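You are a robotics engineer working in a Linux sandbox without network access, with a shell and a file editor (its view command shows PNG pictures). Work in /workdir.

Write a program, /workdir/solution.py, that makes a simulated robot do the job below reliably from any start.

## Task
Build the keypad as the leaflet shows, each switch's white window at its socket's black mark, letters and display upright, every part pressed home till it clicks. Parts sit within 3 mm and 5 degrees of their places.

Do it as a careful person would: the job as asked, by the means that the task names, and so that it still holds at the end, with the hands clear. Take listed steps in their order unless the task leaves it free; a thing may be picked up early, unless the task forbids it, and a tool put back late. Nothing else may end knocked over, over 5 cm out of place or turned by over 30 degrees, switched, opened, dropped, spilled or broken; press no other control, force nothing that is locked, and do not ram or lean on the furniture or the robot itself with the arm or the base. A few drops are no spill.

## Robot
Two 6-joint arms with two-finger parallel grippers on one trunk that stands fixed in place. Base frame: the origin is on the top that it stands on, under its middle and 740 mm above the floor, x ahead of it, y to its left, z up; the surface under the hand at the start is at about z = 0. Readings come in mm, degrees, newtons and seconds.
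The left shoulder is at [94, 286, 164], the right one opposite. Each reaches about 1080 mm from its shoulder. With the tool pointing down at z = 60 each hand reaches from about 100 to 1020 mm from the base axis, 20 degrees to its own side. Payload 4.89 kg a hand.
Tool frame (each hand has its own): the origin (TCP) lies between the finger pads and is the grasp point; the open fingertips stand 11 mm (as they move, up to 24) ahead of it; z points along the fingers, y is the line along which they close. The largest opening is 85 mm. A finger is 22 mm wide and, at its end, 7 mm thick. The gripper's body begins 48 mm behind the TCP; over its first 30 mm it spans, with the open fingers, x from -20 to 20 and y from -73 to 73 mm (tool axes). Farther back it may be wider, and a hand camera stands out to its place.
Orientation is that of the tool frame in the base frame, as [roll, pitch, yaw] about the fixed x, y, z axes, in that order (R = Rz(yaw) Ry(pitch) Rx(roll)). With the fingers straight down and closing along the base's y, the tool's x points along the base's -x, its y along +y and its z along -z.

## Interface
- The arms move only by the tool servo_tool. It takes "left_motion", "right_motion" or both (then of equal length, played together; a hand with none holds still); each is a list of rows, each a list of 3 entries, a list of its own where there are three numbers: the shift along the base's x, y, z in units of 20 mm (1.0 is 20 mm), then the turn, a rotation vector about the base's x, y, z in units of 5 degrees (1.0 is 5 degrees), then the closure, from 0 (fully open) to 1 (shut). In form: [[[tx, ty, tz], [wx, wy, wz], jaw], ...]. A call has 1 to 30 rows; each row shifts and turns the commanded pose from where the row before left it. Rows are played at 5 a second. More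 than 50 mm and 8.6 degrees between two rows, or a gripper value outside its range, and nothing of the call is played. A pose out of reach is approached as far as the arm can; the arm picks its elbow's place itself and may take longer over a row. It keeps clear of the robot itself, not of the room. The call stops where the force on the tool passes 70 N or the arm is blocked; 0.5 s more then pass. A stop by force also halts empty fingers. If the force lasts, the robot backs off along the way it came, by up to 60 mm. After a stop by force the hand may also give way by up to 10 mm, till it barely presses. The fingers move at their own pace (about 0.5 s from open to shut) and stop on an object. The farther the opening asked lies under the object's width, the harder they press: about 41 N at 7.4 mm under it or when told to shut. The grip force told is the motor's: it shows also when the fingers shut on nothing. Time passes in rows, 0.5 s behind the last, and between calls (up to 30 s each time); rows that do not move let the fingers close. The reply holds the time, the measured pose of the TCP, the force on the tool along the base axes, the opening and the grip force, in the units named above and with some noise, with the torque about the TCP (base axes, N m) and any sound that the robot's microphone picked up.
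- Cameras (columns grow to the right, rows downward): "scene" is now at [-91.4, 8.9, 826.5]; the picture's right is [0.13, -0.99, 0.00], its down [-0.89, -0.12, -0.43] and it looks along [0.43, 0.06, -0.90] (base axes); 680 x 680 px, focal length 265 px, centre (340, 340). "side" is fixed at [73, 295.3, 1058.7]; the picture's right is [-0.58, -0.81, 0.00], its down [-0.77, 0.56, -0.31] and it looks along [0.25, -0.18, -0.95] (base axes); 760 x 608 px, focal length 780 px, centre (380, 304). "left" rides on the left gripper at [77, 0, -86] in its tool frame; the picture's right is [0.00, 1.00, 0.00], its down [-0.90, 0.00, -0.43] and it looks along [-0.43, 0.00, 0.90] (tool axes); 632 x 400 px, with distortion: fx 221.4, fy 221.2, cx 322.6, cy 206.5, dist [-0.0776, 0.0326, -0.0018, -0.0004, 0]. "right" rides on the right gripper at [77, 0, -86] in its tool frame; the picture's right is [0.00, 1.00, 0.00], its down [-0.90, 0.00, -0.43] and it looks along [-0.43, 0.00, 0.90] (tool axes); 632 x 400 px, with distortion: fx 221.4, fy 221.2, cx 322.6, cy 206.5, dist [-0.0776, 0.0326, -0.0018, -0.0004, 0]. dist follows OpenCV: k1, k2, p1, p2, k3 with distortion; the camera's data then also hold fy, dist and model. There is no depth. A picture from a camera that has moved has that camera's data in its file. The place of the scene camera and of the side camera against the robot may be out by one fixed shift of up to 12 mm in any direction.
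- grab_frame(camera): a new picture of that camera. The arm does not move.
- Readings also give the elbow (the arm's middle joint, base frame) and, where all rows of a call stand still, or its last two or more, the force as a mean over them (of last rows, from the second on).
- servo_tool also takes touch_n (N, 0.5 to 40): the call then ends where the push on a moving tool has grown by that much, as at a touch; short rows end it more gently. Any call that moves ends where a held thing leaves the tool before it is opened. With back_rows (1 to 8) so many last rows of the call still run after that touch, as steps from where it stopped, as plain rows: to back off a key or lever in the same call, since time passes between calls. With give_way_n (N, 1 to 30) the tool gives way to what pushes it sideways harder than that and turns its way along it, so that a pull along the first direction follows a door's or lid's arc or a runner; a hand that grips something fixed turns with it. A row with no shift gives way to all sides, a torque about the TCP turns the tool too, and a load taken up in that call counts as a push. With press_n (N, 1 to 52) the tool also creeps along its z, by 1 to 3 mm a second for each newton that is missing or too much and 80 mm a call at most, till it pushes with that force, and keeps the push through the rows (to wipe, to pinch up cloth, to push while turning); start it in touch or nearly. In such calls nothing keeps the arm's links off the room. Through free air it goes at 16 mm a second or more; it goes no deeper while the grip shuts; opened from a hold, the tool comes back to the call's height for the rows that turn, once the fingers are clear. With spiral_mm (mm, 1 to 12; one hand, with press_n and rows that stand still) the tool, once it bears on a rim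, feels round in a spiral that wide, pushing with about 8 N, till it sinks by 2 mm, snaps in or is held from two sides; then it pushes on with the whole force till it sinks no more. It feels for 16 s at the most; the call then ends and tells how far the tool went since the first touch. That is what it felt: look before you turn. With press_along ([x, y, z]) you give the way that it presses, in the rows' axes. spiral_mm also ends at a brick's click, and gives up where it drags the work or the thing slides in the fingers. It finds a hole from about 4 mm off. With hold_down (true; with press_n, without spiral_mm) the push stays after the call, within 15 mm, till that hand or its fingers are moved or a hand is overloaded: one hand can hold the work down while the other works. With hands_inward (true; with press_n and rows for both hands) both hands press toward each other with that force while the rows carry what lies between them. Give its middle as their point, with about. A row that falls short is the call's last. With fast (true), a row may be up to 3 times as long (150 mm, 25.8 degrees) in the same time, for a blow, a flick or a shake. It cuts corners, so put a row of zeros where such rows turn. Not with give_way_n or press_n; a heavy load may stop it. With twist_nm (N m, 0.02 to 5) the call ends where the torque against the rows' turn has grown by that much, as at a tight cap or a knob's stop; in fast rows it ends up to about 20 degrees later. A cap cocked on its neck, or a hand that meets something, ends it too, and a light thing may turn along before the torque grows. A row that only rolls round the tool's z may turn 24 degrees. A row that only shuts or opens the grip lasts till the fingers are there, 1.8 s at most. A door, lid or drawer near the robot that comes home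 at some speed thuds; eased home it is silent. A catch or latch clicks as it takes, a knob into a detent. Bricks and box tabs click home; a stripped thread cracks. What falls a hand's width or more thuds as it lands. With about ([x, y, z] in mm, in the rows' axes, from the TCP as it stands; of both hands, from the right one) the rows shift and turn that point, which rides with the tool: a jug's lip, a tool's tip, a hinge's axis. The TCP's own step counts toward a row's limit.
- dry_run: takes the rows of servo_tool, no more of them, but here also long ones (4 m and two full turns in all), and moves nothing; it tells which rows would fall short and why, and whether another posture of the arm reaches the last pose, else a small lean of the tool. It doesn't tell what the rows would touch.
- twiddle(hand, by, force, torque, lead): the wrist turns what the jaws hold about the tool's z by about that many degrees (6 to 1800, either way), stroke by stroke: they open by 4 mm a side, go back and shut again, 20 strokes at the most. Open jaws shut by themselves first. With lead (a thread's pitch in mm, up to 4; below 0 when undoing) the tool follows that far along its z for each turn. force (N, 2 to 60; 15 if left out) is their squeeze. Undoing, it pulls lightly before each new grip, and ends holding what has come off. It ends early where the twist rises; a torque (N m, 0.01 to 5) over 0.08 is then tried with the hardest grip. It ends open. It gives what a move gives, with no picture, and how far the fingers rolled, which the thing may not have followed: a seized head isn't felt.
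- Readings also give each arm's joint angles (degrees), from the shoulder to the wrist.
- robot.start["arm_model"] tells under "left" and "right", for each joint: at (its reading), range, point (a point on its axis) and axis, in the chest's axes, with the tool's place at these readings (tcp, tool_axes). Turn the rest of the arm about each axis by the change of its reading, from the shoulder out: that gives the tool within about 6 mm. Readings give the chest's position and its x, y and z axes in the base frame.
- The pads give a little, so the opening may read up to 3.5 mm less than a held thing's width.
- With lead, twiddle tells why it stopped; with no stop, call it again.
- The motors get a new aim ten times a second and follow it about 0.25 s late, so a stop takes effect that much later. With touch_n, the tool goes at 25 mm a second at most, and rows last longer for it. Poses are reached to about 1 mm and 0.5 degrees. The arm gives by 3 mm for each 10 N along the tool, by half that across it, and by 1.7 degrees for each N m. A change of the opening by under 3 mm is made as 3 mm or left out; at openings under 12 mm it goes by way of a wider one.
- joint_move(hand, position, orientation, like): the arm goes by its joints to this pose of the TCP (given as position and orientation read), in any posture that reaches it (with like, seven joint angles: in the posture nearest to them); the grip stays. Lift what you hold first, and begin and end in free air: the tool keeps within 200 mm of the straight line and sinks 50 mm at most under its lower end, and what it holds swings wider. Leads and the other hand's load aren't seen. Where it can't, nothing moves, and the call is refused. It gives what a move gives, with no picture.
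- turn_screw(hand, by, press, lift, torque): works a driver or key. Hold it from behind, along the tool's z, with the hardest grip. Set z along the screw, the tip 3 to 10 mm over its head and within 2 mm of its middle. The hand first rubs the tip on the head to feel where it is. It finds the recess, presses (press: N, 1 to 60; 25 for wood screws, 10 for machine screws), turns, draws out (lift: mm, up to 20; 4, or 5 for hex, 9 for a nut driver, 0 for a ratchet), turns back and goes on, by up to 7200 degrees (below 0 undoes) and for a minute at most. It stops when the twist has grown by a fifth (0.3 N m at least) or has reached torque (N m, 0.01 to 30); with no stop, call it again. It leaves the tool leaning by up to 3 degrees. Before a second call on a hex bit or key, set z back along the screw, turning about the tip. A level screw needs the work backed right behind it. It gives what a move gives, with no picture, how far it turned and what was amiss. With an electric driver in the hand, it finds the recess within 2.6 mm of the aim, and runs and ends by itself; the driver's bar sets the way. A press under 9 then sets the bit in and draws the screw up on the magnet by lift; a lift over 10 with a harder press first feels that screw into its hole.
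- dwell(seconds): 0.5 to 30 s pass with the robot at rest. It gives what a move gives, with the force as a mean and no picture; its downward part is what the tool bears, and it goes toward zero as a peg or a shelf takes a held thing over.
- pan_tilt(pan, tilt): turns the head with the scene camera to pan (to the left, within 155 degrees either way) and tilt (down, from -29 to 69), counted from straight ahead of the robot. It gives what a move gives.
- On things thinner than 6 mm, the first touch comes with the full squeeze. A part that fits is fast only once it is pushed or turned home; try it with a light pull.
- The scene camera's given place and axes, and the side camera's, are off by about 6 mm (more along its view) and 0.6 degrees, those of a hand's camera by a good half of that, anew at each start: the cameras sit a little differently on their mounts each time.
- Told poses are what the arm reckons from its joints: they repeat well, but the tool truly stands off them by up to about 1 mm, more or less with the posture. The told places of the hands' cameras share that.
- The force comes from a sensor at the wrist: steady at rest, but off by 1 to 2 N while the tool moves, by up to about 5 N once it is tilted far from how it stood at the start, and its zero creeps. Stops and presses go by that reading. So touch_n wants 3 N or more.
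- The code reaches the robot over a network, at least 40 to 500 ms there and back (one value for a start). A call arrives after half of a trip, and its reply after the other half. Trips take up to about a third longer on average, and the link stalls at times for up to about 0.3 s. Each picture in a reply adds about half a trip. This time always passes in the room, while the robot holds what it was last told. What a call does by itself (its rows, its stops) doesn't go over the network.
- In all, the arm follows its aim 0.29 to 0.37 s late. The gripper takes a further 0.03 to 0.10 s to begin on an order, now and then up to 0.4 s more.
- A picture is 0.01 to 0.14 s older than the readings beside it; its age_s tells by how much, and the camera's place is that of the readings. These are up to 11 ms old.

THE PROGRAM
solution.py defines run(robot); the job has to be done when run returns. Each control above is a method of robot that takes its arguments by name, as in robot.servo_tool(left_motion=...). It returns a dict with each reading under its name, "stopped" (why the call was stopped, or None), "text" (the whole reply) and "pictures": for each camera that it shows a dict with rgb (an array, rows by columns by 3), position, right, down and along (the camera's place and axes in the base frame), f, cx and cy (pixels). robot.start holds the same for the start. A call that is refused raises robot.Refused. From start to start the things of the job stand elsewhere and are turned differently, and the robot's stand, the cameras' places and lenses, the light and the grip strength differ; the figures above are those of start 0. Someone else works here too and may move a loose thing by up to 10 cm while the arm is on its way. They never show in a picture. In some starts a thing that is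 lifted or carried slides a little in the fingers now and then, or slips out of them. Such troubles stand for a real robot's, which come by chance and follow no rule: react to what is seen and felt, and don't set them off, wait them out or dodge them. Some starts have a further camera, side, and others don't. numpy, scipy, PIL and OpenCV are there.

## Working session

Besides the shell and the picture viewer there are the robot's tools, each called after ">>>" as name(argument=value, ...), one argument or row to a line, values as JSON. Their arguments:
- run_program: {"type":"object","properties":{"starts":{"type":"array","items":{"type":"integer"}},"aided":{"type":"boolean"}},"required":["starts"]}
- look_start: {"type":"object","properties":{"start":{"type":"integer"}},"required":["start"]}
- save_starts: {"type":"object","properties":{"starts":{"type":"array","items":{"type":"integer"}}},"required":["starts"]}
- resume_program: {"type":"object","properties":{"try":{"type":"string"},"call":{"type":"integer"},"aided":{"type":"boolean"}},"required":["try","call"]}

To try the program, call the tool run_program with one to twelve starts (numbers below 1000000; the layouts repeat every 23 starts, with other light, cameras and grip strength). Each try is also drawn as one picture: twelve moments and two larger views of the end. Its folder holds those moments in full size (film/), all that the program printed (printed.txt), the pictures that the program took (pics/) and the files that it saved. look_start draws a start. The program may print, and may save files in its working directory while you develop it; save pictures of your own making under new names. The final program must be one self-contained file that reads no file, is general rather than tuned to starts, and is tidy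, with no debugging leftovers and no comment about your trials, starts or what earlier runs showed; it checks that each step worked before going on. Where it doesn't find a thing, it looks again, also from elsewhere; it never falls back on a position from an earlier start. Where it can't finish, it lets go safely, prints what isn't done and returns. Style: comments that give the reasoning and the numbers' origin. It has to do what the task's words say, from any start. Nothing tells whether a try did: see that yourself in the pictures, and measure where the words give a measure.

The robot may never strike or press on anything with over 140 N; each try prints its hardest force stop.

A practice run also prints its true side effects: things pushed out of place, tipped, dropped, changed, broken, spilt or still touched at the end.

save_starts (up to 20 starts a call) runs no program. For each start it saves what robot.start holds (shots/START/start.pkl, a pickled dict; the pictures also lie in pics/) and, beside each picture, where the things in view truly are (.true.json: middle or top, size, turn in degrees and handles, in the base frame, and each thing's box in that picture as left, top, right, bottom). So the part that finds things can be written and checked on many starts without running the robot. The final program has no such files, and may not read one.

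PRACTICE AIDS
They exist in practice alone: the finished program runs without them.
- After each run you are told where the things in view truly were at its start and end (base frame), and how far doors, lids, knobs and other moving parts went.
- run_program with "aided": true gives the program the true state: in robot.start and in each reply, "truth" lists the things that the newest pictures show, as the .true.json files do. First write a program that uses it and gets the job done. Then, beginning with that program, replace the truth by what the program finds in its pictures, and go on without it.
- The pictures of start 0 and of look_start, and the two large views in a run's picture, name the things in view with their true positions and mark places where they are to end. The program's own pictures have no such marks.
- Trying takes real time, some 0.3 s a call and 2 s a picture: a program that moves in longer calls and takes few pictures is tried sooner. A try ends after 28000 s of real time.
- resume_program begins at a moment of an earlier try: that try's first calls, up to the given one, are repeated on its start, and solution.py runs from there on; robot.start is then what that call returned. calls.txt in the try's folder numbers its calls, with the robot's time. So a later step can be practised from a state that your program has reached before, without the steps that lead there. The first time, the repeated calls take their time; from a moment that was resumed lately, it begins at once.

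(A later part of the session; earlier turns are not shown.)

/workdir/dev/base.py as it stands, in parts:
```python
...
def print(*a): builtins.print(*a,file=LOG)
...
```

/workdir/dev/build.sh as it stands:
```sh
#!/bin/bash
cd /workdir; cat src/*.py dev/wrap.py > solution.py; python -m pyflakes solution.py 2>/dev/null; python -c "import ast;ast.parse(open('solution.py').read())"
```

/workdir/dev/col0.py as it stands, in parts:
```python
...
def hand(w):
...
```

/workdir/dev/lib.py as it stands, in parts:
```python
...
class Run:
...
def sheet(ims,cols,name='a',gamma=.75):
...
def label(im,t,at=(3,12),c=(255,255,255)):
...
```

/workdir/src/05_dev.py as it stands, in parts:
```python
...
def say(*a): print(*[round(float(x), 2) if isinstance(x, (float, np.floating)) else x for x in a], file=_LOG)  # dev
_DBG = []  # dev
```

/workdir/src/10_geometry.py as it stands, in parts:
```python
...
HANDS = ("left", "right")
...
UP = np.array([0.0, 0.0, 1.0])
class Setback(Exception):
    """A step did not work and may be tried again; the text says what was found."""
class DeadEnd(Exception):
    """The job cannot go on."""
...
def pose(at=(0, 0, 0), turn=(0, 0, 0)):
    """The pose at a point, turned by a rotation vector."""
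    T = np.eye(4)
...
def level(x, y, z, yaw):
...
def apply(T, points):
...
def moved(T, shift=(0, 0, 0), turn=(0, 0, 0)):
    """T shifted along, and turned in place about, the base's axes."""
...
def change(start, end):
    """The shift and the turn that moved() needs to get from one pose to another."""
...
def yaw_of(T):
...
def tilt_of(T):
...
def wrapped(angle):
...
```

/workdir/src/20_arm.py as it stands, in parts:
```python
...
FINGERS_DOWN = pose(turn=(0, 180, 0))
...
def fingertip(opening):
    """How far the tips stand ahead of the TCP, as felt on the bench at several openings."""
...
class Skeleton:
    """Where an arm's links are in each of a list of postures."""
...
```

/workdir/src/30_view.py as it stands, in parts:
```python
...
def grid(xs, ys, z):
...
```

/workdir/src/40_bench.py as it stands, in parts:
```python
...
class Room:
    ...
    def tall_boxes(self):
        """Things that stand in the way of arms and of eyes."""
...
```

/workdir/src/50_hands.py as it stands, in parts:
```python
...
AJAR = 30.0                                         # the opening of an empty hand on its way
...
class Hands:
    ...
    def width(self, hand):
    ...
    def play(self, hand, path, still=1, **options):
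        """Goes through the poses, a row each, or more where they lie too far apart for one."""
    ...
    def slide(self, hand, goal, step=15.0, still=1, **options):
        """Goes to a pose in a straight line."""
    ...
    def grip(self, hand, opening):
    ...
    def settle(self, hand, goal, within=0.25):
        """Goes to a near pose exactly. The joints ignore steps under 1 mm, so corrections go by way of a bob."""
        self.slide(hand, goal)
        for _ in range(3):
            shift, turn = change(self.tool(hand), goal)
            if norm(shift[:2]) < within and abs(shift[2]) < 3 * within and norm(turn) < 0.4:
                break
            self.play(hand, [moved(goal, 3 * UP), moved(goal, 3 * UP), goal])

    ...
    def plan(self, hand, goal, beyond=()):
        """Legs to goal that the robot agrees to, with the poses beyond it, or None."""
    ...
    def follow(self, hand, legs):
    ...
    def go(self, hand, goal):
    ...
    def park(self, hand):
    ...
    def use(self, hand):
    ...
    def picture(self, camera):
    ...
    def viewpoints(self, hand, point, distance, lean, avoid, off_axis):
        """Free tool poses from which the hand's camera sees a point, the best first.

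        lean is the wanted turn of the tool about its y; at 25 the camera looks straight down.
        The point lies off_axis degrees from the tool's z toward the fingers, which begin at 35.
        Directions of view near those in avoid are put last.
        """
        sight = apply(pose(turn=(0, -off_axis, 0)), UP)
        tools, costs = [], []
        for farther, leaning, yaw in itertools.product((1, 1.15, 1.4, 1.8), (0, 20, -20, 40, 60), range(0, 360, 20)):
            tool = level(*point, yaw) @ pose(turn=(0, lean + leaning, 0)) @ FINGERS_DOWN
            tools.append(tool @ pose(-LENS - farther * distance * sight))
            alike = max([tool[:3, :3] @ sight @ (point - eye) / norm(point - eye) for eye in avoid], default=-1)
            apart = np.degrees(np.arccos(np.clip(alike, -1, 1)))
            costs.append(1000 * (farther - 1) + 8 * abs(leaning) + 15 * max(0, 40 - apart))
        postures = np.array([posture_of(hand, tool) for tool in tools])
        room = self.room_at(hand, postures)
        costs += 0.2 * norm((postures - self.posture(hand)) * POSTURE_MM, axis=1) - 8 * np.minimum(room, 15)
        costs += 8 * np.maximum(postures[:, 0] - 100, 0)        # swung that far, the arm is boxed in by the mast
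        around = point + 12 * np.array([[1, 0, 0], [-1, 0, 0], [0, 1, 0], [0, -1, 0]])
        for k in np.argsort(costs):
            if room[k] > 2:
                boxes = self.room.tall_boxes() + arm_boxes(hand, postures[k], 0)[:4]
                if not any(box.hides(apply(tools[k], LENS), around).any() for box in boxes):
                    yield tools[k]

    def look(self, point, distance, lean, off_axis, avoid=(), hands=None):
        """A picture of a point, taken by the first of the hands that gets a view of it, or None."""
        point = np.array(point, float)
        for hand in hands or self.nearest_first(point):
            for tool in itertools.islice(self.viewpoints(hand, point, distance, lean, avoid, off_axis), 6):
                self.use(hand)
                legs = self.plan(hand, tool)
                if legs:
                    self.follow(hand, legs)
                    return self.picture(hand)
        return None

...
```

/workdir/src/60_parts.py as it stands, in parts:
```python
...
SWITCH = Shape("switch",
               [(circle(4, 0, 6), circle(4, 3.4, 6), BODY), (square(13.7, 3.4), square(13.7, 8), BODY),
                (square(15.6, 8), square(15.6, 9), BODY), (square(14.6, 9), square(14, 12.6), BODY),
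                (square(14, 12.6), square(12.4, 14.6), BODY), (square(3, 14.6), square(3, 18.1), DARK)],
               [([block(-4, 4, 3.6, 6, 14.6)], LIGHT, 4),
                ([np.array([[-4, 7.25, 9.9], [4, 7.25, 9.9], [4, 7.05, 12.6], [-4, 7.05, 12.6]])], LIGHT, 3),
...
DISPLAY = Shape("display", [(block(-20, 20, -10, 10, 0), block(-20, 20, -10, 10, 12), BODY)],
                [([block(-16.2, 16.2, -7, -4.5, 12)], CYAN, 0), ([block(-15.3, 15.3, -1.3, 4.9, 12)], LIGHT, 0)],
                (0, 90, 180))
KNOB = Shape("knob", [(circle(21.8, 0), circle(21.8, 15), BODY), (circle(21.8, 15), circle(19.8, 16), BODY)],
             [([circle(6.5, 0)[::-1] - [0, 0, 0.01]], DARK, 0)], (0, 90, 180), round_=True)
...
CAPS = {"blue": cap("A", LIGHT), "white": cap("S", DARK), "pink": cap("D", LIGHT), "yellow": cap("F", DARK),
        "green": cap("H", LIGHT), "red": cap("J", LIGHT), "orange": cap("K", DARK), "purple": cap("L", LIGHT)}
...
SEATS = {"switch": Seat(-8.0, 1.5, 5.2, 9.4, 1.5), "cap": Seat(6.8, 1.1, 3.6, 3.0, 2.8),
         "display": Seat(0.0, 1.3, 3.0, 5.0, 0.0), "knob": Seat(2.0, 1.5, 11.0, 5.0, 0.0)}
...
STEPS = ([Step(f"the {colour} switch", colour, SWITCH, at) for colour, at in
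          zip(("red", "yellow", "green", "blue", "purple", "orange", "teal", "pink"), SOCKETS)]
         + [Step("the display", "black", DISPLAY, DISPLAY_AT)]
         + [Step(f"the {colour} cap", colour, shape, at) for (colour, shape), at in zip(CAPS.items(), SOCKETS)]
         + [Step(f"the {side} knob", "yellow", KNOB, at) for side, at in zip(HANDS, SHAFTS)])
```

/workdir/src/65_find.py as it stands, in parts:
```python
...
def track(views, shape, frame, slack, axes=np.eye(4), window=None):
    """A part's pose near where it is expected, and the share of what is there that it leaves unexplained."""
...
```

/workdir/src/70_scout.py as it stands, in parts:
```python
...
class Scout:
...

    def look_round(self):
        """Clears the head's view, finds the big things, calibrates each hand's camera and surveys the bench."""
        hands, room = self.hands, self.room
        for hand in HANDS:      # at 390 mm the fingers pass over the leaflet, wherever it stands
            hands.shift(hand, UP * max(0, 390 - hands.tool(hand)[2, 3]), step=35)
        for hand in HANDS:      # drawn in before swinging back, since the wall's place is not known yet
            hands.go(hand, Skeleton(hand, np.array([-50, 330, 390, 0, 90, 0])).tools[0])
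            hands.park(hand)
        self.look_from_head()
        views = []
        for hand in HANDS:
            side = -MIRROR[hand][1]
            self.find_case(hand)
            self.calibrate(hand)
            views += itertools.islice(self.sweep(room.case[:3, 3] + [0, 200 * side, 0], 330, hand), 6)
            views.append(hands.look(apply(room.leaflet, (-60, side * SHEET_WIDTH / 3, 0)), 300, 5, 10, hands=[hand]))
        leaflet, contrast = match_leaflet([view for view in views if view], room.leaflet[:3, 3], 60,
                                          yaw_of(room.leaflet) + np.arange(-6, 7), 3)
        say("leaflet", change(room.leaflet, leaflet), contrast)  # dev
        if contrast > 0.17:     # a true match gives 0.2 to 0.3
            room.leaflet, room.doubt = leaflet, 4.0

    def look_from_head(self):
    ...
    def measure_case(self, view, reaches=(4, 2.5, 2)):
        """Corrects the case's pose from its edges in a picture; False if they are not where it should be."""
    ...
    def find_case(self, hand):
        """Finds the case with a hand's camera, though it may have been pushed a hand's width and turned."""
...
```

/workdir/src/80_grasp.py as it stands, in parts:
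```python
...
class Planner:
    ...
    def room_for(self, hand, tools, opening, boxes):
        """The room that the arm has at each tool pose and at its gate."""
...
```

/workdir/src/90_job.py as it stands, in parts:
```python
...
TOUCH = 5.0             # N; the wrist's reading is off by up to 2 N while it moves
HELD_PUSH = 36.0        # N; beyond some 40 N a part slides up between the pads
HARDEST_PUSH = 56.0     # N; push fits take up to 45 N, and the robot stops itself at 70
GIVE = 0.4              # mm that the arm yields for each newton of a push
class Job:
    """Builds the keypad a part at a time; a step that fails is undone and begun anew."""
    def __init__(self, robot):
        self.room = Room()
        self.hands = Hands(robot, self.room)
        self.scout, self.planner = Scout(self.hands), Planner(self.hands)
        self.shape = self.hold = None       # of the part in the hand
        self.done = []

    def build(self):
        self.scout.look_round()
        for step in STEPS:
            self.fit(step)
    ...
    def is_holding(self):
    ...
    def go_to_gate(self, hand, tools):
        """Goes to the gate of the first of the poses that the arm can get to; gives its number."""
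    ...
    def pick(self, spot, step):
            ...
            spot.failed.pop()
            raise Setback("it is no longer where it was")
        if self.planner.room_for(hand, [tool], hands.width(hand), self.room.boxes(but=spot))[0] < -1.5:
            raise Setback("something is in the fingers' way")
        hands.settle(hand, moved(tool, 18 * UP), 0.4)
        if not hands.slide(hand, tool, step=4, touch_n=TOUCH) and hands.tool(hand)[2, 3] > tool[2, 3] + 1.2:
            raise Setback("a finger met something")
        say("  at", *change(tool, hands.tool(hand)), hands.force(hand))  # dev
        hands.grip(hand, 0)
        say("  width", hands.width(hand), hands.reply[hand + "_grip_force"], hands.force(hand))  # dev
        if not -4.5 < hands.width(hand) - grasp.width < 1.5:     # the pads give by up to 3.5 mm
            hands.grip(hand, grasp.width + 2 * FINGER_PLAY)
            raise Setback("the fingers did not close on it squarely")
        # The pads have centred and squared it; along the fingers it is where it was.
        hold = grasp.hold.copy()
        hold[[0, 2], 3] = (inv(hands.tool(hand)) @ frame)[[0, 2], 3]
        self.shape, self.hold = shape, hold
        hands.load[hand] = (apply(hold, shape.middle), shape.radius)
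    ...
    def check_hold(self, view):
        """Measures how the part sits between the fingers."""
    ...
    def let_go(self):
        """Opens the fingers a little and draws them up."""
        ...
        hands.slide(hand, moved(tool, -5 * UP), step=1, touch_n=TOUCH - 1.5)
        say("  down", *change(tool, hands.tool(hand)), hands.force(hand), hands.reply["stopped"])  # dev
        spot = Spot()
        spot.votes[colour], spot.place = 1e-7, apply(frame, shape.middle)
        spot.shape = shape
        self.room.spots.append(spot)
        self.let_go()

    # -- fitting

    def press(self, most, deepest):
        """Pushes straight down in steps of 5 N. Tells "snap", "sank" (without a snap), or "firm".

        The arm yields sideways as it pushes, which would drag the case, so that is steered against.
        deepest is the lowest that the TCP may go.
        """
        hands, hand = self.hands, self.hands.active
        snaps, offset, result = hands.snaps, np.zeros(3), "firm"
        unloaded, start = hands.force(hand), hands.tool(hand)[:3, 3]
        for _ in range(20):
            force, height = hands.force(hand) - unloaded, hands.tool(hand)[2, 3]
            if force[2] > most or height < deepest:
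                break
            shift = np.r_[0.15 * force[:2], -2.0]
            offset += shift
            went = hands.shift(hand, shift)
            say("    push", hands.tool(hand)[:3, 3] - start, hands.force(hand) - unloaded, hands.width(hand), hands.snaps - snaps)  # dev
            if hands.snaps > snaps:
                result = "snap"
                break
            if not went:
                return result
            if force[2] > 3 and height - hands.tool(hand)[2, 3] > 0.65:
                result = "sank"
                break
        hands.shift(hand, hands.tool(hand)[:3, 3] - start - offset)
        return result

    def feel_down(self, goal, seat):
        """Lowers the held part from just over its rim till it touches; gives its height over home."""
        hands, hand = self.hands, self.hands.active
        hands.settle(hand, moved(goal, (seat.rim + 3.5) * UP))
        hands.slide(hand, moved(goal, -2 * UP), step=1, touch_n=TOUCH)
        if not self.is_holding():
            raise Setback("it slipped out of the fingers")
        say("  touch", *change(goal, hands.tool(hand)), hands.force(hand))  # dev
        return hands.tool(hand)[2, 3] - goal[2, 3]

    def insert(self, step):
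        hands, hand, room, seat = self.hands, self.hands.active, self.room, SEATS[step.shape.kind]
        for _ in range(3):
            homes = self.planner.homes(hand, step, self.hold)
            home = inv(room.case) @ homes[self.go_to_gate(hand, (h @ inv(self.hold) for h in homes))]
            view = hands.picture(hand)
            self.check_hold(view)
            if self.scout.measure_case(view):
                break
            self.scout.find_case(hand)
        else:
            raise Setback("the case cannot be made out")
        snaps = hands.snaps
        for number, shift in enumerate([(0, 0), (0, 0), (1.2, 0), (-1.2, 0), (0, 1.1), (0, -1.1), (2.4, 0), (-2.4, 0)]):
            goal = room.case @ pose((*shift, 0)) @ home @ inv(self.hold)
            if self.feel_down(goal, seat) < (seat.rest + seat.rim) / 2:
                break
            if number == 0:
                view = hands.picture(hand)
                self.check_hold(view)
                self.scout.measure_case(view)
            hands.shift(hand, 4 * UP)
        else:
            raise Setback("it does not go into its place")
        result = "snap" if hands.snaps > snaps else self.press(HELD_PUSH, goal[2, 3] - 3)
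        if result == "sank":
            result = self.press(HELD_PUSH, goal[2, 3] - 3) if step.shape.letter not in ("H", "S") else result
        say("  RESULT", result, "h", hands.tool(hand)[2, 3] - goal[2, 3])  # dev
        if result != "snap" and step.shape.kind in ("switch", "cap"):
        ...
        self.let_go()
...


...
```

```bash
cd /workdir; sed -n '/== the green cap/,/== the red cap/p' runs/019_start46/log.txt | grep -v "  pic\|hold\|case" | cut -c1-150; echo ------; sed -n '/== the left knob/,$p' runs/019_start46/log.txt | grep -v "  pic\|hold\|case" | cut -c1-150; grep -h "dry run" runs/019_start46/log.txt | cut -c1-330 | head -12
```

```text
== the green cap t 1196.5
  seen green cap [ 538.9 -240.    -0.4] yaw -153.26 tilt 1.54 un 0.01 lead 0.96 size 19.49
  grasp right [  -1.  505.   28.    7.   78. -119.] width 18.0 rest 0.0
  pre [ 0.2 -0.5  0. ] [0.  0.  0.8] un 0.02
  at [ 0.4 -0.3  0.2] [-0.  -0.1 -0.1] [-0.6  0.6  0.5]
  width 17.2 39.4 [-0.3  0.2  1. ]
  down [-0.2 -0.4 -0. ] [-0.1 -0.   0.3] [-1.2 -0.2 -0.1] stopped in row 9 (right hand): the force on the tool changed by as much as was asked; the co
== the green cap t 1249.9
  seen green cap [ 500.2 -325.1   -0.6] yaw 90.35 tilt 1.85 un 0.02 lead 0.86 size 17.72
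  grasp right [ -5. 430.  27.   0.  90. -95.] width 18.0 rest None
  pre [-0.1 -0.5  0. ] [ 0.   0.  -1.1] un 0.03
  at [ 0.6 -0.4 -0.1] [ 0.1  0.1 -0.1] [-0.8  0.5  0.1]
  width 17.2 39.5 [-0.8  0.4  0.5]
  touch [0.7 0.3 1.8] [ 0.5  0.2 -0. ] [-0.6  0.7  0. ]
    push [-0.2  0.1 -0.1] [-0.8  2.6  4.6] 17.2 0
    push [ 0.   0.3 -0.9] [-0.8 -0.8  8.6] 17.2 0
  RESULT sank h 0.98
SETBACK it did not click
  down [-0.1 -0.2  0.1] [ 0.2 -0.1 -0.2] [-0.7  0.5  0.4] stopped in row 9 (right hand): the force on the tool changed by as much as was asked; the co
== the green cap t 1310.4
  seen green cap [ 275.4 -174.8   -0.5] yaw 23.52 tilt 2.17 un 0.02 lead 1.0 size 18.38
  grasp right [ 24. 300.  27.  -0.  90.   1.] width 18.0 rest None
  pre [-0.6 -0.3  0. ] [ 0.   0.  -0.2] un 0.02
  at [0.5 0.6 0.1] [-0.2 -0.2  0.2] [-1.   0.4 -0.1]
  width 17.2 39.7 [-0.6  0.6  0.1]
  touch [-0.1  0.7  1.9] [ 0.   0.  -0.4] [-0.3  0.9  0.6]
    push [ 0.  -0.1 -0.1] [-0.8  1.9  4.2] 17.2 0
    push [ 0.2 -0.1 -0.7] [-1.1  1.7  7.6] 17.2 0
    push [ 0.1  0.3 -0.8] [-0.1 -1.3 12.4] 17.2 0
    push [ 0.   0.3 -0.9] [-0.9 -1.2 17.5] 17.2 0
    push [ 0.1  0.3 -1. ] [-1.6 -2.1 22.9] 17.2 0
      ! 893 ['heard: snap']
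    push [ 0.4  0.3 -2. ] [-2.3 -3.2 26.1] 17.2 1
  RESULT snap h -0.05
  after [-0.1  0.6  0. ] [ 0.  0. -1.] un 0.04
== the red cap t 1363.1
------
== the left knob t 1524.4
  seen yellow knob [ 274.  -375.3   -0.4] yaw 1.22 tilt 0.83 un 0.02 lead 0.83 size 24.06
  grasp right [-18. 228.  30.   8.  96. 146.] width 21.61 rest None
  pre [0.7 0.4 0. ] [0. 0. 0.] un 0.02
  at [ 0.2  0.3 -0.2] [ 0.2  0.1 -0.1] [0.7 0.3 0.1]
  width 22.0 40.0 [0.3 0.3 0.5]
  touch [ 0.5 -0.2  2.1] [-0.3  0.4  0. ] [-0.2  0.8  0.4]
    push [ 0.   0.  -0.1] [-0.9 -1.2  4.2] 22.0 0
    push [-0.1  0.  -0.2] [ 0.9 -2.6  9. ] 22.0 0
      ! 1047 ['heard: snap']
    push [-0.1 -0.2 -1.2] [-2.  -4.4 13. ] 22.0 1
  RESULT snap h 0.9
  after [-0.5 -1.7  0. ] [0.  0.  3.1] un 0.06
== the right knob t 1575.2
  seen yellow knob [415.4  50.5   0.1] yaw 7.1 tilt 0.58 un 0.04 lead 1.59 size 24.49
  grasp right [ 40. 574.  29.  -0.  90.  63.] width 21.61 rest None
  pre [0.2 0.1 0. ] [0. 0. 0.] un 0.04
  at [-0.1  0.2  0.2] [ 0.  -0.   0.2] [-0.6  0.5  0.3]
  width 21.6 40.1 [-0.2  0.6  0.4]
  touch [0.6 0.8 8.5] [0.1 0.1 0.1] [ 0.1  1.9 -0.6]
  touch [0.4 0.8 2.2] [-0.2 -0.   0.1] [-0.7  0.7  0.6]
    push [ 0.  -0.1 -0.1] [-0.9  2.4  4.7] 21.6 0
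    push [-0.1  0.2 -0.1] [ 0.3 -0.7 10.1] 21.6 0
    push [ 0.   0.3 -0.2] [-3.   0.4 16. ] 21.6 0
    push [ 0.   0.4 -0.4] [-1.6 -3.5 21. ] 21.6 0
    push [-0.2  0.4 -2.1] [-1.3 -0.4 21.1] 21.6 0
    push [0.1 0.  0. ] [-2.7 -0.4  5.1] 21.6 0
    push [ 0.1  0.1 -0.1] [-1.1 -1.6 10.6] 21.6 0
    push [ 0.   0.  -0.2] [-2.2  0.4 15.8] 21.6 0
    push [ 0.1  0.1 -0.4] [-3.1 -3.  21.3] 21.6 0
    push [ 0.2  0.  -1.7] [-0.5 -0.9 22.3] 21.6 0
  RESULT sank h -1.28
  tip touch [0.2 0.4 2. ] [0. 0. 0.]
    push [ 0.1 -0.3 -0.1] [-1.   1.   4.1] 0.0 0
    push [ 0.3  0.  -0.2] [-2.3 -1.3 10.2] 0.0 0
    push [ 0.1  0.2 -0.2] [-1.8 -2.3 15.2] 0.0 0
    push [ 0.1  0.1 -0.3] [-2.5 -0.9 20.5] 0.0 0
    push [ 0.1  0.1 -0.4] [-3.8 -2.  26. ] 0.0 0
      ! 1111 ['heard: snap']
    push [-0.1  0.  -1.2] [-1.  -2.6 27.8] 0.0 1
  RESULT2 snap [-0.   0.1  0.9] [0. 0. 0.]
  after [-0.1  0.8  0. ] [0.  0.  4.7] un 0.03
real 1421.21 cpu 164.91
    dry run: 20 left hand would fall short: row 20 (row 20: the arm would meet the robot's body; short by 17.0 mm and 4.0 degrees; no clear posture reaches the last pose from here) [ 18. 271.  74.  48. 107. 165.] [3.8]
    dry run: 20 left hand would fall short: row 20 (row 20: the arm would meet the robot's body; short by 17.0 mm and 4.0 degrees; no clear posture reaches the last pose from here) [ 18. 271.  74.  48. 107. 165.] [3.8]
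    dry run: 22 left hand would fall short: row 22 (row 22: the arm would meet the robot's body; short by 15.0 mm and 6.0 degrees; no clear posture reaches the last pose from here) [ 48. 239.  74.  36. 127. 140.] [7.]
    dry run: 22 left hand would fall short: row 22 (row 22: the arm would meet the robot's body; short by 15.0 mm and 6.0 degrees; no clear posture reaches the last pose from here) [ 48. 239.  74.  36. 127. 140.] [7.]
    dry run: 21 left hand would fall short: row 21 (row 21: the arm would meet the robot's body; short by 23.0 mm and 7.0 degrees; no clear posture reaches the last pose from here) [ 29. 271.  74.  45. 114. 159.] [3.]
    dry run: 21 left hand would fall short: row 21 (row 21: the arm would meet the robot's body; short by 23.0 mm and 7.0 degrees; no clear posture reaches the last pose from here) [ 29. 271.  74.  45. 114. 159.] [3.]
    dry run: 18 left hand would fall short: row 18 (row 18: the arm would meet the robot's body; short by 14.0 mm and 7.0 degrees; no clear posture reaches the last pose from here) [ 48. 238.  74.  36. 127. 140.] [6.9]
    dry run: 23 left hand would fall short: row 23 (row 23: the arm would meet the robot's body; short by 12.0 mm and 4.0 degrees; no clear posture reaches the last pose from here) [ 48. 238.  74.  36. 127. 140.] [6.9]
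    dry run: 11 left hand would fall short: row 5, 6 (row 5: the arm would meet the robot's body; short by 2.0 mm and 5.0 degrees; another posture of the arm reaches the last pose) [ 18. 212.  70.  23. 105. 149.] [14.3]
    dry run: 14 left hand would fall short: row 14 (row 14: the arm would meet the robot's body; short by 5.0 mm and 3.0 degrees; no clear posture reaches the last pose from here; it does with the tool turned by [-19 [ 62. 274.  83.  49. 104. 168.] [10.7]
    dry run: 16 left hand would fall short: row 16 (row 16: the arm would meet the robot's body; short by 7.0 mm and 0.0 degrees; no clear posture reaches the last pose from here; it does with the tool turned by [-19 [ 62. 274.  83.  49. 104. 168.] [10.7]
    dry run: 15 left hand would fall short: row 15 (row 15: the arm would meet the robot's body; short by 10.0 mm and 3.0 degrees; no clear posture reaches the last pose from here) [ 86. 274.  83.  45. 116. 156.] [10.7]
```

```bash
cd /workdir; grep -n -B12 -A6 "stop:" runs/019_start49/log.txt | cut -c1-260 | head -60; cat runs/019_start49/printed.txt
```

```text
369-  hold [ 1.  -0.3  0. ] [0. 0. 0.] un 0.02
370-  down [ 0.7 -0.   0.4] [ 0.1 -0.3  0.1] [ 0.1 -0.5 -0.4] stopped in row 8 (right hand): the force on the tool changed by as much as was asked; the commanded pose now lies on the row's line, as far along as the tool got
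371-== the pink cap t 1023.5
372-  pic 121 right call 635
373-  pic 122 right call 639
374-  seen pink cap [ 352.3 -349.9   -0.9] yaw -60.81 tilt 0.34 un 0.06 lead 0.24 size 18.11
375-  pic 123 right call 645
376-  seen pink cap [ 352.4 -349.7   -0.6] yaw -60.16 tilt 0.2 un 0.07 lead 0.29 size 18.93
377-  grasp right [ -13.  270.   27.    0.   90. -133.] width 18.0 rest None
378-  pic 124 right call 650
379-  pre [ 0.2 -0.2  0. ] [ 0.   0.  -0.5] un 0.04
380-  at [-0.2  0.3 -0.7] [-0.   0.   0.1] [-0.1 -0.6 -0.5]
381:    stop: stopped in row 1 (right hand): the force on the tool passed its limit at 70 N (the readings are from after the stop); the commanded pose is now the measured one []
382-  width 17.6 43.7 [-0.3 -0.5 -0.5]
383-  pic 125 right call 656
384-  hold [ 0.3  0.1 -0. ] [-0.  0. -0.] un 0.1
385-  pic 126 right call 659
386-  hold [ 0.5 -0.  -0. ] [-0. -0. -0.] un 0.04
387-  pic 127 right call 663
the green cap: it did not click
Not fitted: []
```

```bash
cd /workdir/dev; cat > x.py <<'E'
import re,numpy as np
np.set_printoptions(precision=1,suppress=True)
SH=[(0, 0), (0, 0), (1.2, 0), (-1.2, 0), (0, 1.1), (0, -1.1), (2.4, 0), (-2.4, 0)]
def vec(l,k=0): return np.array(re.findall(r'\[([^\]]*)\]',l)[k].split(),float)
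for s,yaw in ((46,-97),(49,179),(51,23)):
    a=np.radians(yaw); R=np.array([[np.cos(a),np.sin(a)],[-np.sin(a),np.cos(a)]])
    for l in open(f'../runs/019_start{s}/log.txt'):
        if l.startswith('=='): name=l[7:].split(' t ')[0]; n=0; out=''
        if l.startswith('  grasp'): hand=l.split()[1]; roll=vec(l)
        if l.startswith('  at'): at=vec(l)
        if l.startswith('  touch'):
            v=vec(l); o=R@v[:2]+SH[n]; n+=1; out+=f' ({o[0]:+.1f},{o[1]:+.1f}) h{v[2]:.1f}'
        if l.startswith('  RESULT ') and (n>1 or 'switch' in name): print(s,name.ljust(14),hand[0],out)
E
python x.py
```

```text
46 red switch     l  (+0.4,+0.1) h1.4
46 yellow switch  l  (+0.1,+0.3) h1.7
46 green switch   l  (+0.3,-0.2) h1.8
46 blue switch    r  (-0.0,+0.3) h1.6
46 purple switch  l  (+0.4,-0.1) h1.7
46 orange switch  l  (+0.2,-0.3) h4.4 (-0.7,+0.5) h4.0 (+1.3,+0.2) h5.1 (-0.7,-0.0) h1.4
46 teal switch    r  (-0.0,+0.2) h1.2
46 pink switch    l  (-0.4,-0.0) h1.5
46 right knob     r  (-0.9,+0.5) h8.5 (-0.8,+0.3) h2.2
49 red switch     r  (+0.5,-0.3) h5.0 (-0.9,-0.0) h1.0
49 yellow switch  l  (+0.2,-0.3) h1.7
49 green switch   l  (-0.0,+0.8) h5.3 (-0.1,-0.0) h4.3 (+0.6,+0.1) h1.5
49 blue switch    r  (-0.5,-0.3) h1.3
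49 purple switch  l  (+0.2,+0.4) h4.0 (-0.2,-0.0) h3.8 (+0.5,+0.1) h1.5
49 orange switch  l  (+0.1,+0.2) h1.3
49 teal switch    l  (+0.1,+0.0) h1.0
49 pink switch    l  (-0.1,-0.1) h0.9
49 orange cap     l  (-0.7,+0.5) h2.4 (-0.6,+0.1) h2.3
51 red switch     l  (-0.1,-0.2) h5.4 (-0.9,+0.0) h4.2 (+1.6,-0.2) h5.4 (-0.8,-0.3) h1.7
51 yellow switch  l  (+0.0,-0.4) h1.5
51 green switch   l  (-0.0,-0.5) h1.2
51 blue switch    l  (-0.2,-0.4) h1.8
51 purple switch  r  (+0.6,-0.5) h1.8
51 orange switch  l  (+0.1,-0.8) h1.6
51 teal switch    l  (-0.7,-0.3) h4.3 (-0.9,-0.1) h3.9 (+1.7,-0.2) h5.1 (-1.2,-0.7) h1.4
51 pink switch    l  (-0.7,-0.1) h3.8 (+0.1,-0.3) h4.9 (+1.4,-0.6) h4.6 (-1.3,-0.2) h1.1
51 green cap      r  (-0.4,-0.0) h3.1 (+1.1,-0.2) h0.6
51 left knob      r  (+0.2,-0.3) h9.0 (-0.2,-0.1) h5.6
51 right knob     r  (-0.9,-0.7) h9.2 (-0.5,+0.0) h9.5 (+1.5,-0.8) h10.8 (-1.2,-0.5) h2.1
```

```bash
cd /workdir/dev; cat > slid.py <<'E'
"""python slid.py RUN... : held part, truth minus prediction in the tool frame"""
from lib import *
import sys
SH=dict(CAPS,switch=SWITCH,display=DISPLAY,knob=KNOB)
for name in sys.argv[1:]:
    r=Run(name); E=[]
    for i,n,F in r.d['dbg']:
        d=r.d['views'][i]; sh=SH[n]; m=apply(F,sh.middle)
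        if not d['truth'] or norm(apply(inv(d['tool']),m)-[0,0,22])>14 or d['width']>23: continue
        t=min(d['truth'],key=lambda t:norm(t['centre']-m)); e=d['tool'][:3,:3].T@(t['centre']-m)
        if norm(e)>15: continue
        E.append(e); dt=t['tilt']-tilt_of(F)
        if norm(e)>2 or abs(dt)>3.5: print(name,i,n,e.round(1),'tilt',t['tilt'],round(tilt_of(F)),'yaw',round(wrapped(t['yaw']-yaw_of(F))))
    print(name,len(E),np.mean(E,0),np.std(E,0))
E
python slid.py 019_start46 019_start49 019_start51; cat > x.py <<'E'
from lib import *
r=Run('019_start49')
sheet([label(r[i].rgb,i) for i in (124,125)],2)
E
python x.py
```

```text
019_start46 89 switch [-1.9  0.1  1.3] tilt 0 0 yaw 1
019_start46 62 [-0.52  0.01  0.25] [0.44 0.36 0.33]
019_start49 163 orange [ 0.5 -0.9 14. ] tilt 0 0 yaw 0
019_start49 59 [-0.63 -0.02  0.39] [0.63 0.44 1.81]
019_start51 49 [-0.39 -0.03  0.19] [0.47 0.28 0.26]
```

View /workdir/tmp/a.png

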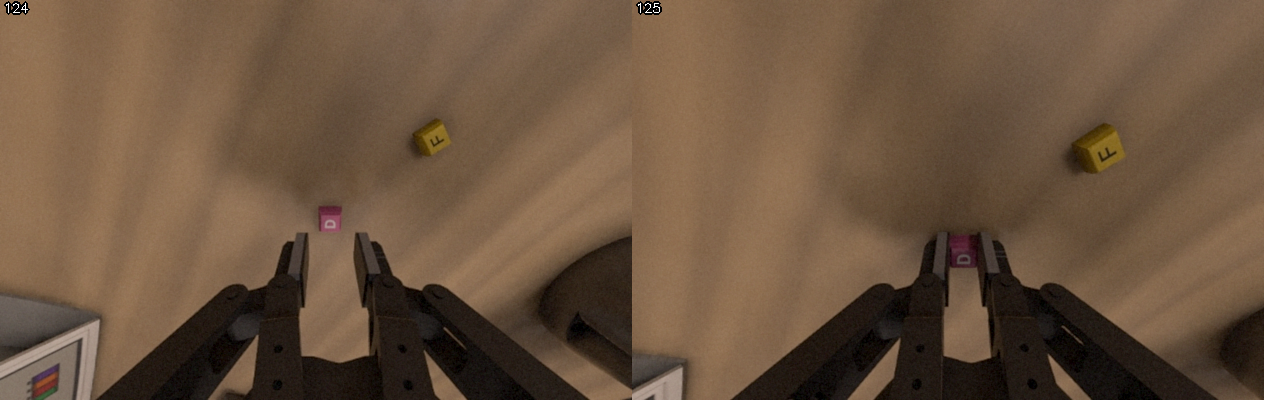

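```bash
cd /workdir; python - <<'E'
def sub(f,a,b,n=1):
    s=open(f).read(); assert s.count(a)>=1,(f,a); open(f,'w').write(s.replace(a,b,n))
f='src/50_hands.py'
sub(f,'''        """Goes to a near pose exactly. The joints ignore steps under 1 mm, so corrections go by way of a bob."""
''','''        """Comes down to a near pose exactly. The joints ignore steps under 1 mm, so corrections go by way of a bob."""
''')
sub(f,"self.play(hand, [moved(goal, 3 * UP), moved(goal, 3 * UP), goal])","self.play(hand, [moved(goal, height * UP) for height in (6, 6, 3, 1, 0)])")
sub(f,'''        """Free tool poses from which the hand's camera sees a point, the best first.
''','''        """Free tool poses from which the hand's camera sees a point, each with its room, the best first.
''')
sub(f,"                    yield tools[k]\n","                    yield tools[k], room[k]\n")
sub(f,'''            for tool in itertools.islice(self.viewpoints(hand, point, distance, lean, avoid, off_axis), 6):
                self.use(hand)
                legs = self.plan(hand, tool)
                if legs:
                    self.follow(hand, legs)
                    return self.picture(hand)
''','''            refused = []        # after a refusal only roomier poses are worth asking about
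            for tool, room in self.viewpoints(hand, point, distance, lean, avoid, off_axis):
                if len(refused) < 6 and room > min(max(refused, default=0), 10 * len(refused)) + 2:
                    self.use(hand)
                    if legs := self.plan(hand, tool):
                        self.follow(hand, legs)
                        return self.picture(hand)
                    refused.append(room + 3)
''')
f='src/70_scout.py'
sub(f,'''    def look_round(self):
        """Clears the head's view, finds the big things, calibrates each hand's camera and surveys the bench."""
        hands, room = self.hands, self.room
        for hand in HANDS:      # at 390 mm the fingers pass over the leaflet, wherever it stands
            hands.shift(hand, UP * max(0, 390 - hands.tool(hand)[2, 3]), step=35)
        for hand in HANDS:      # drawn in before swinging back, since the wall's place is not known yet
            hands.go(hand, Skeleton(hand, np.array([-50, 330, 390, 0, 90, 0])).tools[0])
            hands.park(hand)
        self.look_from_head()
''','''    def clear_the_view(self):
        """Takes both arms out of the head's view, before anything is known about the bench."""
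        hands = self.hands
        for hand in HANDS:      # at 390 mm the fingers pass over the leaflet, wherever it stands
            hands.shift(hand, UP * max(0, 390 - hands.tool(hand)[2, 3]), step=35)
        for hand in HANDS:      # drawn in before swinging back, so as to miss the wall
            hands.go(hand, Skeleton(hand, np.array([-50, 330, 390, 0, 90, 0])).tools[0])
            hands.park(hand)

    def look_round(self):
        """Finds the big things, calibrates each hand's camera and surveys the bench."""
        hands, room = self.hands, self.room
        for hand in HANDS:
            hands.park(hand)
        self.look_from_head()
''')
s=open('src/90_job.py').read()
head,rest=s.split("    # -- fitting\n")
new='''    # -- fitting

    def press(self, most):
        """Pushes straight down in steps of 5 N till there is a snap, something slides, or the force is most.

        The arm yields sideways as it pushes, which would drag the case, so that is steered against.
        Ends with the push taken off, and tells whether something slid.
        """
        hands, hand = self.hands, self.hands.active
        snaps, unloaded, start = hands.snaps, hands.force(hand), hands.tool(hand)[:3, 3]
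        asked, force, slid = np.zeros(3), np.zeros(3), False
        while force[2] < most and hands.snaps == snaps and not slid and asked[2] > -GIVE * most - 6:
            height, shift = hands.tool(hand)[2, 3], np.r_[0.15 * force[:2], -2.0]
            if not hands.shift(hand, shift):
                return True
            asked += shift
            # Under 10 N a part is only finding its way down a chamfer.
            slid = force[2] > 10 and height - hands.tool(hand)[2, 3] > 0.8
            force = hands.force(hand) - unloaded
            say("    push", hands.tool(hand)[:3, 3] - start, force, hands.width(hand), hands.snaps - snaps)  # dev
        hands.shift(hand, hands.tool(hand)[:3, 3] - start - asked)
        return slid

    def feel_down(self, goal, rim):
        """Lowers the hand toward goal from just over a rim till it touches; gives its height over goal."""
        hands, hand = self.hands, self.hands.active
        hands.settle(hand, moved(goal, (rim + 1.5) * UP))
        hands.slide(hand, moved(goal, -3 * UP), step=1, touch_n=TOUCH)
        say("  touch", *change(goal, hands.tool(hand)), hands.force(hand))  # dev
        return hands.tool(hand)[2, 3] - goal[2, 3]

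    def find_seat(self, step, home):
        """Gets the held part down into its place, trying the likeliest spot that no miss has ruled out.

        Vision errs by about 0.7 mm along the fingers' width and 0.4 mm across; the place takes a
        part that comes within some 0.8 mm.
        """
        hands, hand, seat = self.hands, self.hands.active, SEATS[step.shape.kind]
        offsets = grid(np.arange(-5, 5.1, 0.2), np.arange(-3, 3.1, 0.2), 0)
        chances = (1 + ((offsets[..., :2] / [1.2, 0.7]) ** 2).sum(-1)) ** -2
        aim, seated = self.room.case @ home @ inv(self.hold), (seat.rest + seat.rim) / 2
        axes = level(0, 0, 0, yaw_of(aim))
        for _ in range(12):
            offset = offsets.reshape(-1, 3)[cv2.blur(chances, (7, 7)).argmax()]
            height = self.feel_down(moved(aim, apply(axes, offset)), seat.rim)
            reached = apply(inv(axes), change(aim, hands.tool(hand))[0])
            if seated < height < seat.rim - 0.5:        # on the chamfer: a nudge may see it down
                self.press(7)
                height = hands.tool(hand)[2, 3] - aim[2, 3]
            say("  tried", offset[:2], reached[:2], "h", height)  # dev
            if not self.is_holding():
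                raise Setback("it slipped out of the fingers")
            if height < seated:
                return
            chances *= 1 - 0.9 * np.exp(-(((offsets - reached)[..., :2] / 0.8) ** 4).sum(-1))
            hands.shift(hand, (seat.rim + 7 - height) * UP, step=4)
        raise Setback("it does not go into its place")

    def press_with_tips(self, step, home):
        """Presses a part home with the shut fingers' tips, which unlike the pads cannot slide on it."""
        hands, hand, seat = self.hands, self.hands.active, SEATS[step.shape.kind]
        tool = hands.tool(hand)
        tips = apply(self.room.case @ home, 2 * step.shape.middle + [seat.aside, 0, 0])
        goal = level(*tips, yaw_of(tool) + 180) @ FINGERS_DOWN @ pose((0, 0, -fingertip(0)))
        if self.planner.room_for(hand, [goal], 0, self.room.tall_boxes())[0] < 0:
            goal = moved(tool, tips - apply(tool, (0, 0, fingertip(0))))
        hands.grip(hand, 0)
        if self.feel_down(goal, seat.rim) < (seat.rest + seat.rim) / 2:
            snaps = hands.snaps
            for _ in range(2):
                if hands.snaps == snaps:
                    self.press(HARDEST_PUSH)
        hands.slide(hand, moved(goal, 35 * UP), step=8)
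        hands.grip(hand, AJAR)

    def insert(self, step):
        """Fits the held part. Only a snap that was heard, and then the part seen in its place, count."""
        hands, hand, room = self.hands, self.hands.active, self.room
        for _ in range(3):
            homes = self.planner.homes(hand, step, self.hold)
            home = inv(room.case) @ homes[self.go_to_gate(hand, (h @ inv(self.hold) for h in homes))]
            view = hands.picture(hand)
            self.check_hold(view)
            if self.scout.measure_case(view):
                break
            self.scout.find_case(hand)
        else:
            raise Setback("the case cannot be made out")
        snaps = hands.snaps
        self.find_seat(step, home)
        slid = hands.snaps == snaps and self.press(HELD_PUSH)
        say("  RESULT", hands.snaps - snaps, slid)  # dev
        if slid and hands.snaps == snaps and step.shape.letter in ("H", "S") and step not in self.doubted:
            self.doubted.append(step)       # a cap that is the wrong way round sinks without a snap
            raise Setback("it did not click, and may be upside down")
        self.let_go()
        if hands.snaps == snaps:
            self.press_with_tips(step, home)
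            say("  RESULT2", hands.snaps - snaps)  # dev
        view = hands.picture(hand)
        frame, unexplained = track([view], step.shape, room.case @ home, (2, 2, 0, 0, 0, 0 if step.shape.round else 3))
        say("  after", *change(room.case @ home, frame), "un", unexplained)  # dev
        _DBG.append((view.index, step.shape, frame))  # dev
        if hands.snaps == snaps:
            raise Setback("it did not click")
        room.fitted[step.at] = step.shape.half * [1, 1, 2] + [0, 0, SEATS[step.shape.kind].home]

    def withdraw(self):
        """Leaves the hands empty and clear of the bench, whatever went before."""
        hands, hand = self.hands, self.hands.active
        if self.hold is not None and self.is_holding():
            hands.shift(hand, -hands.tool(hand)[2, 3] * UP, step=4, touch_n=TOUCH)
            self.let_go()
        if hand:
            hands.park(hand)


def run(robot):
    job = Job(robot)
    for stage in (job.build, job.withdraw):
        try:
            stage()
        except (Setback, DeadEnd) as trouble:
            print(f"Stopped: {trouble}.")
            say("STOPPED", trouble)  # dev
    left = [step.name for step in STEPS if step not in job.done]
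    print(f"Not fitted: {', '.join(left)}." if left else "The keypad is built; every part clicked home.")
'''
open('src/90_job.py','w').write(head+new)
f='src/90_job.py'
sub(f,'''        self.done = []

    def build(self):
        self.scout.look_round()
''','''        self.done, self.doubted = [], []

    def build(self):
        self.scout.clear_the_view()
        for _ in range(3):
            try:
                self.scout.look_round()
                break
            except Setback as setback:
                print(f"looking round: {setback}")
                say("SETBACK0", setback)  # dev
        else:
            raise DeadEnd("the bench could not be surveyed")
''')
sub(f,'''        hands.grip(hand, 0)
        say("  width"''','''        hands.grip(hand, grasp.width - 2)       # met gently first, then with the whole grip
        hands.grip(hand, 0)
        say("  width"''')
E
cat > dev/sumlog.py <<'E'
"""python sumlog.py RUNPREFIX [-v] : what was unusual in each try"""
import re,sys,glob,numpy as np
np.set_printoptions(precision=1,suppress=True)
def vec(l,k=0): return np.array(re.findall(r'\[([^\]]*)\]',l)[k].split(),float)
for d in sorted(glob.glob(f'/workdir/runs/{sys.argv[1]}*'),key=lambda d:(d.split('_')[0],int(d.split('start')[-1]))):
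    try: L=open(d+'/log.txt').read().split('\n')
    except OSError: print(d,'no log'); continue
    steps=[['start',[],0,0]]; after=[]; dry=0
    for l in L:
        s=l.strip(); cur=steps[-1]
        if s.startswith('=='): steps.append([s[7:].split(' t ')[0],[],0,0])
        elif s.startswith('tried'): cur[2]+=1
        elif s.startswith('pic'): cur[3]+=1
        elif s.startswith('dry run'): dry+=1
        elif s.startswith('grasp') and 'None' not in s: cur[1].append('stage>'+s.split('rest')[1].strip())
        elif s.startswith('seen') and float(s.split('tilt')[1].split()[0])>10: cur[1].append('T'+s.split('tilt')[1].split()[0].split('.')[0])
        elif s.startswith('after'):
            u=float(s.split()[-1]); after.append(u)
            if u>.2 or np.abs(vec(s)).max()>2: cur[1].append(s[:50])
        elif s.startswith('hold'):
            if float(s.split()[-1])>.2 or np.abs(vec(s)).max()>2: cur[1].append(s[:20]+s[-8:])
        elif s.startswith(('SETBACK','STOPPED','CRASH','stop:','gone','RESULT2','no route','find case')) and not (len(steps)==1 and s.startswith('find case')): cur[1].append(s[:70])
        elif s.startswith('!') and 'snap' not in s: cur[1].append(s[:70])
    print('##',d.split('/')[-1],L[-2][:40],'dry',dry,'tries',''.join(str(min(s[2],9)) for s in steps[1:]),'pics',sum(s[3] for s in steps))
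    for n,ev,t,p in steps:
        if ev or t>4: print('   ',n,f'({p}p)',' | '.join(ev)[:400 if '-v' not in sys.argv else 3000])
E
dev/build.sh
```

```text
(no output)
```

```bash
cd /workdir; df -h . | tail -1; du -sh runs; (nohup sh -c 'for i in $(seq 60); do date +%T; free -m | sed -n 2p; ps -eo rss,pcpu,cmd --sort=-rss | head -4 | cut -c1-100; sleep 60; done' > tmp/mem.txt 2>&1 &)
```

```text
/dev/vda        252G  2.6G   79G   4% /
993M	runs
```

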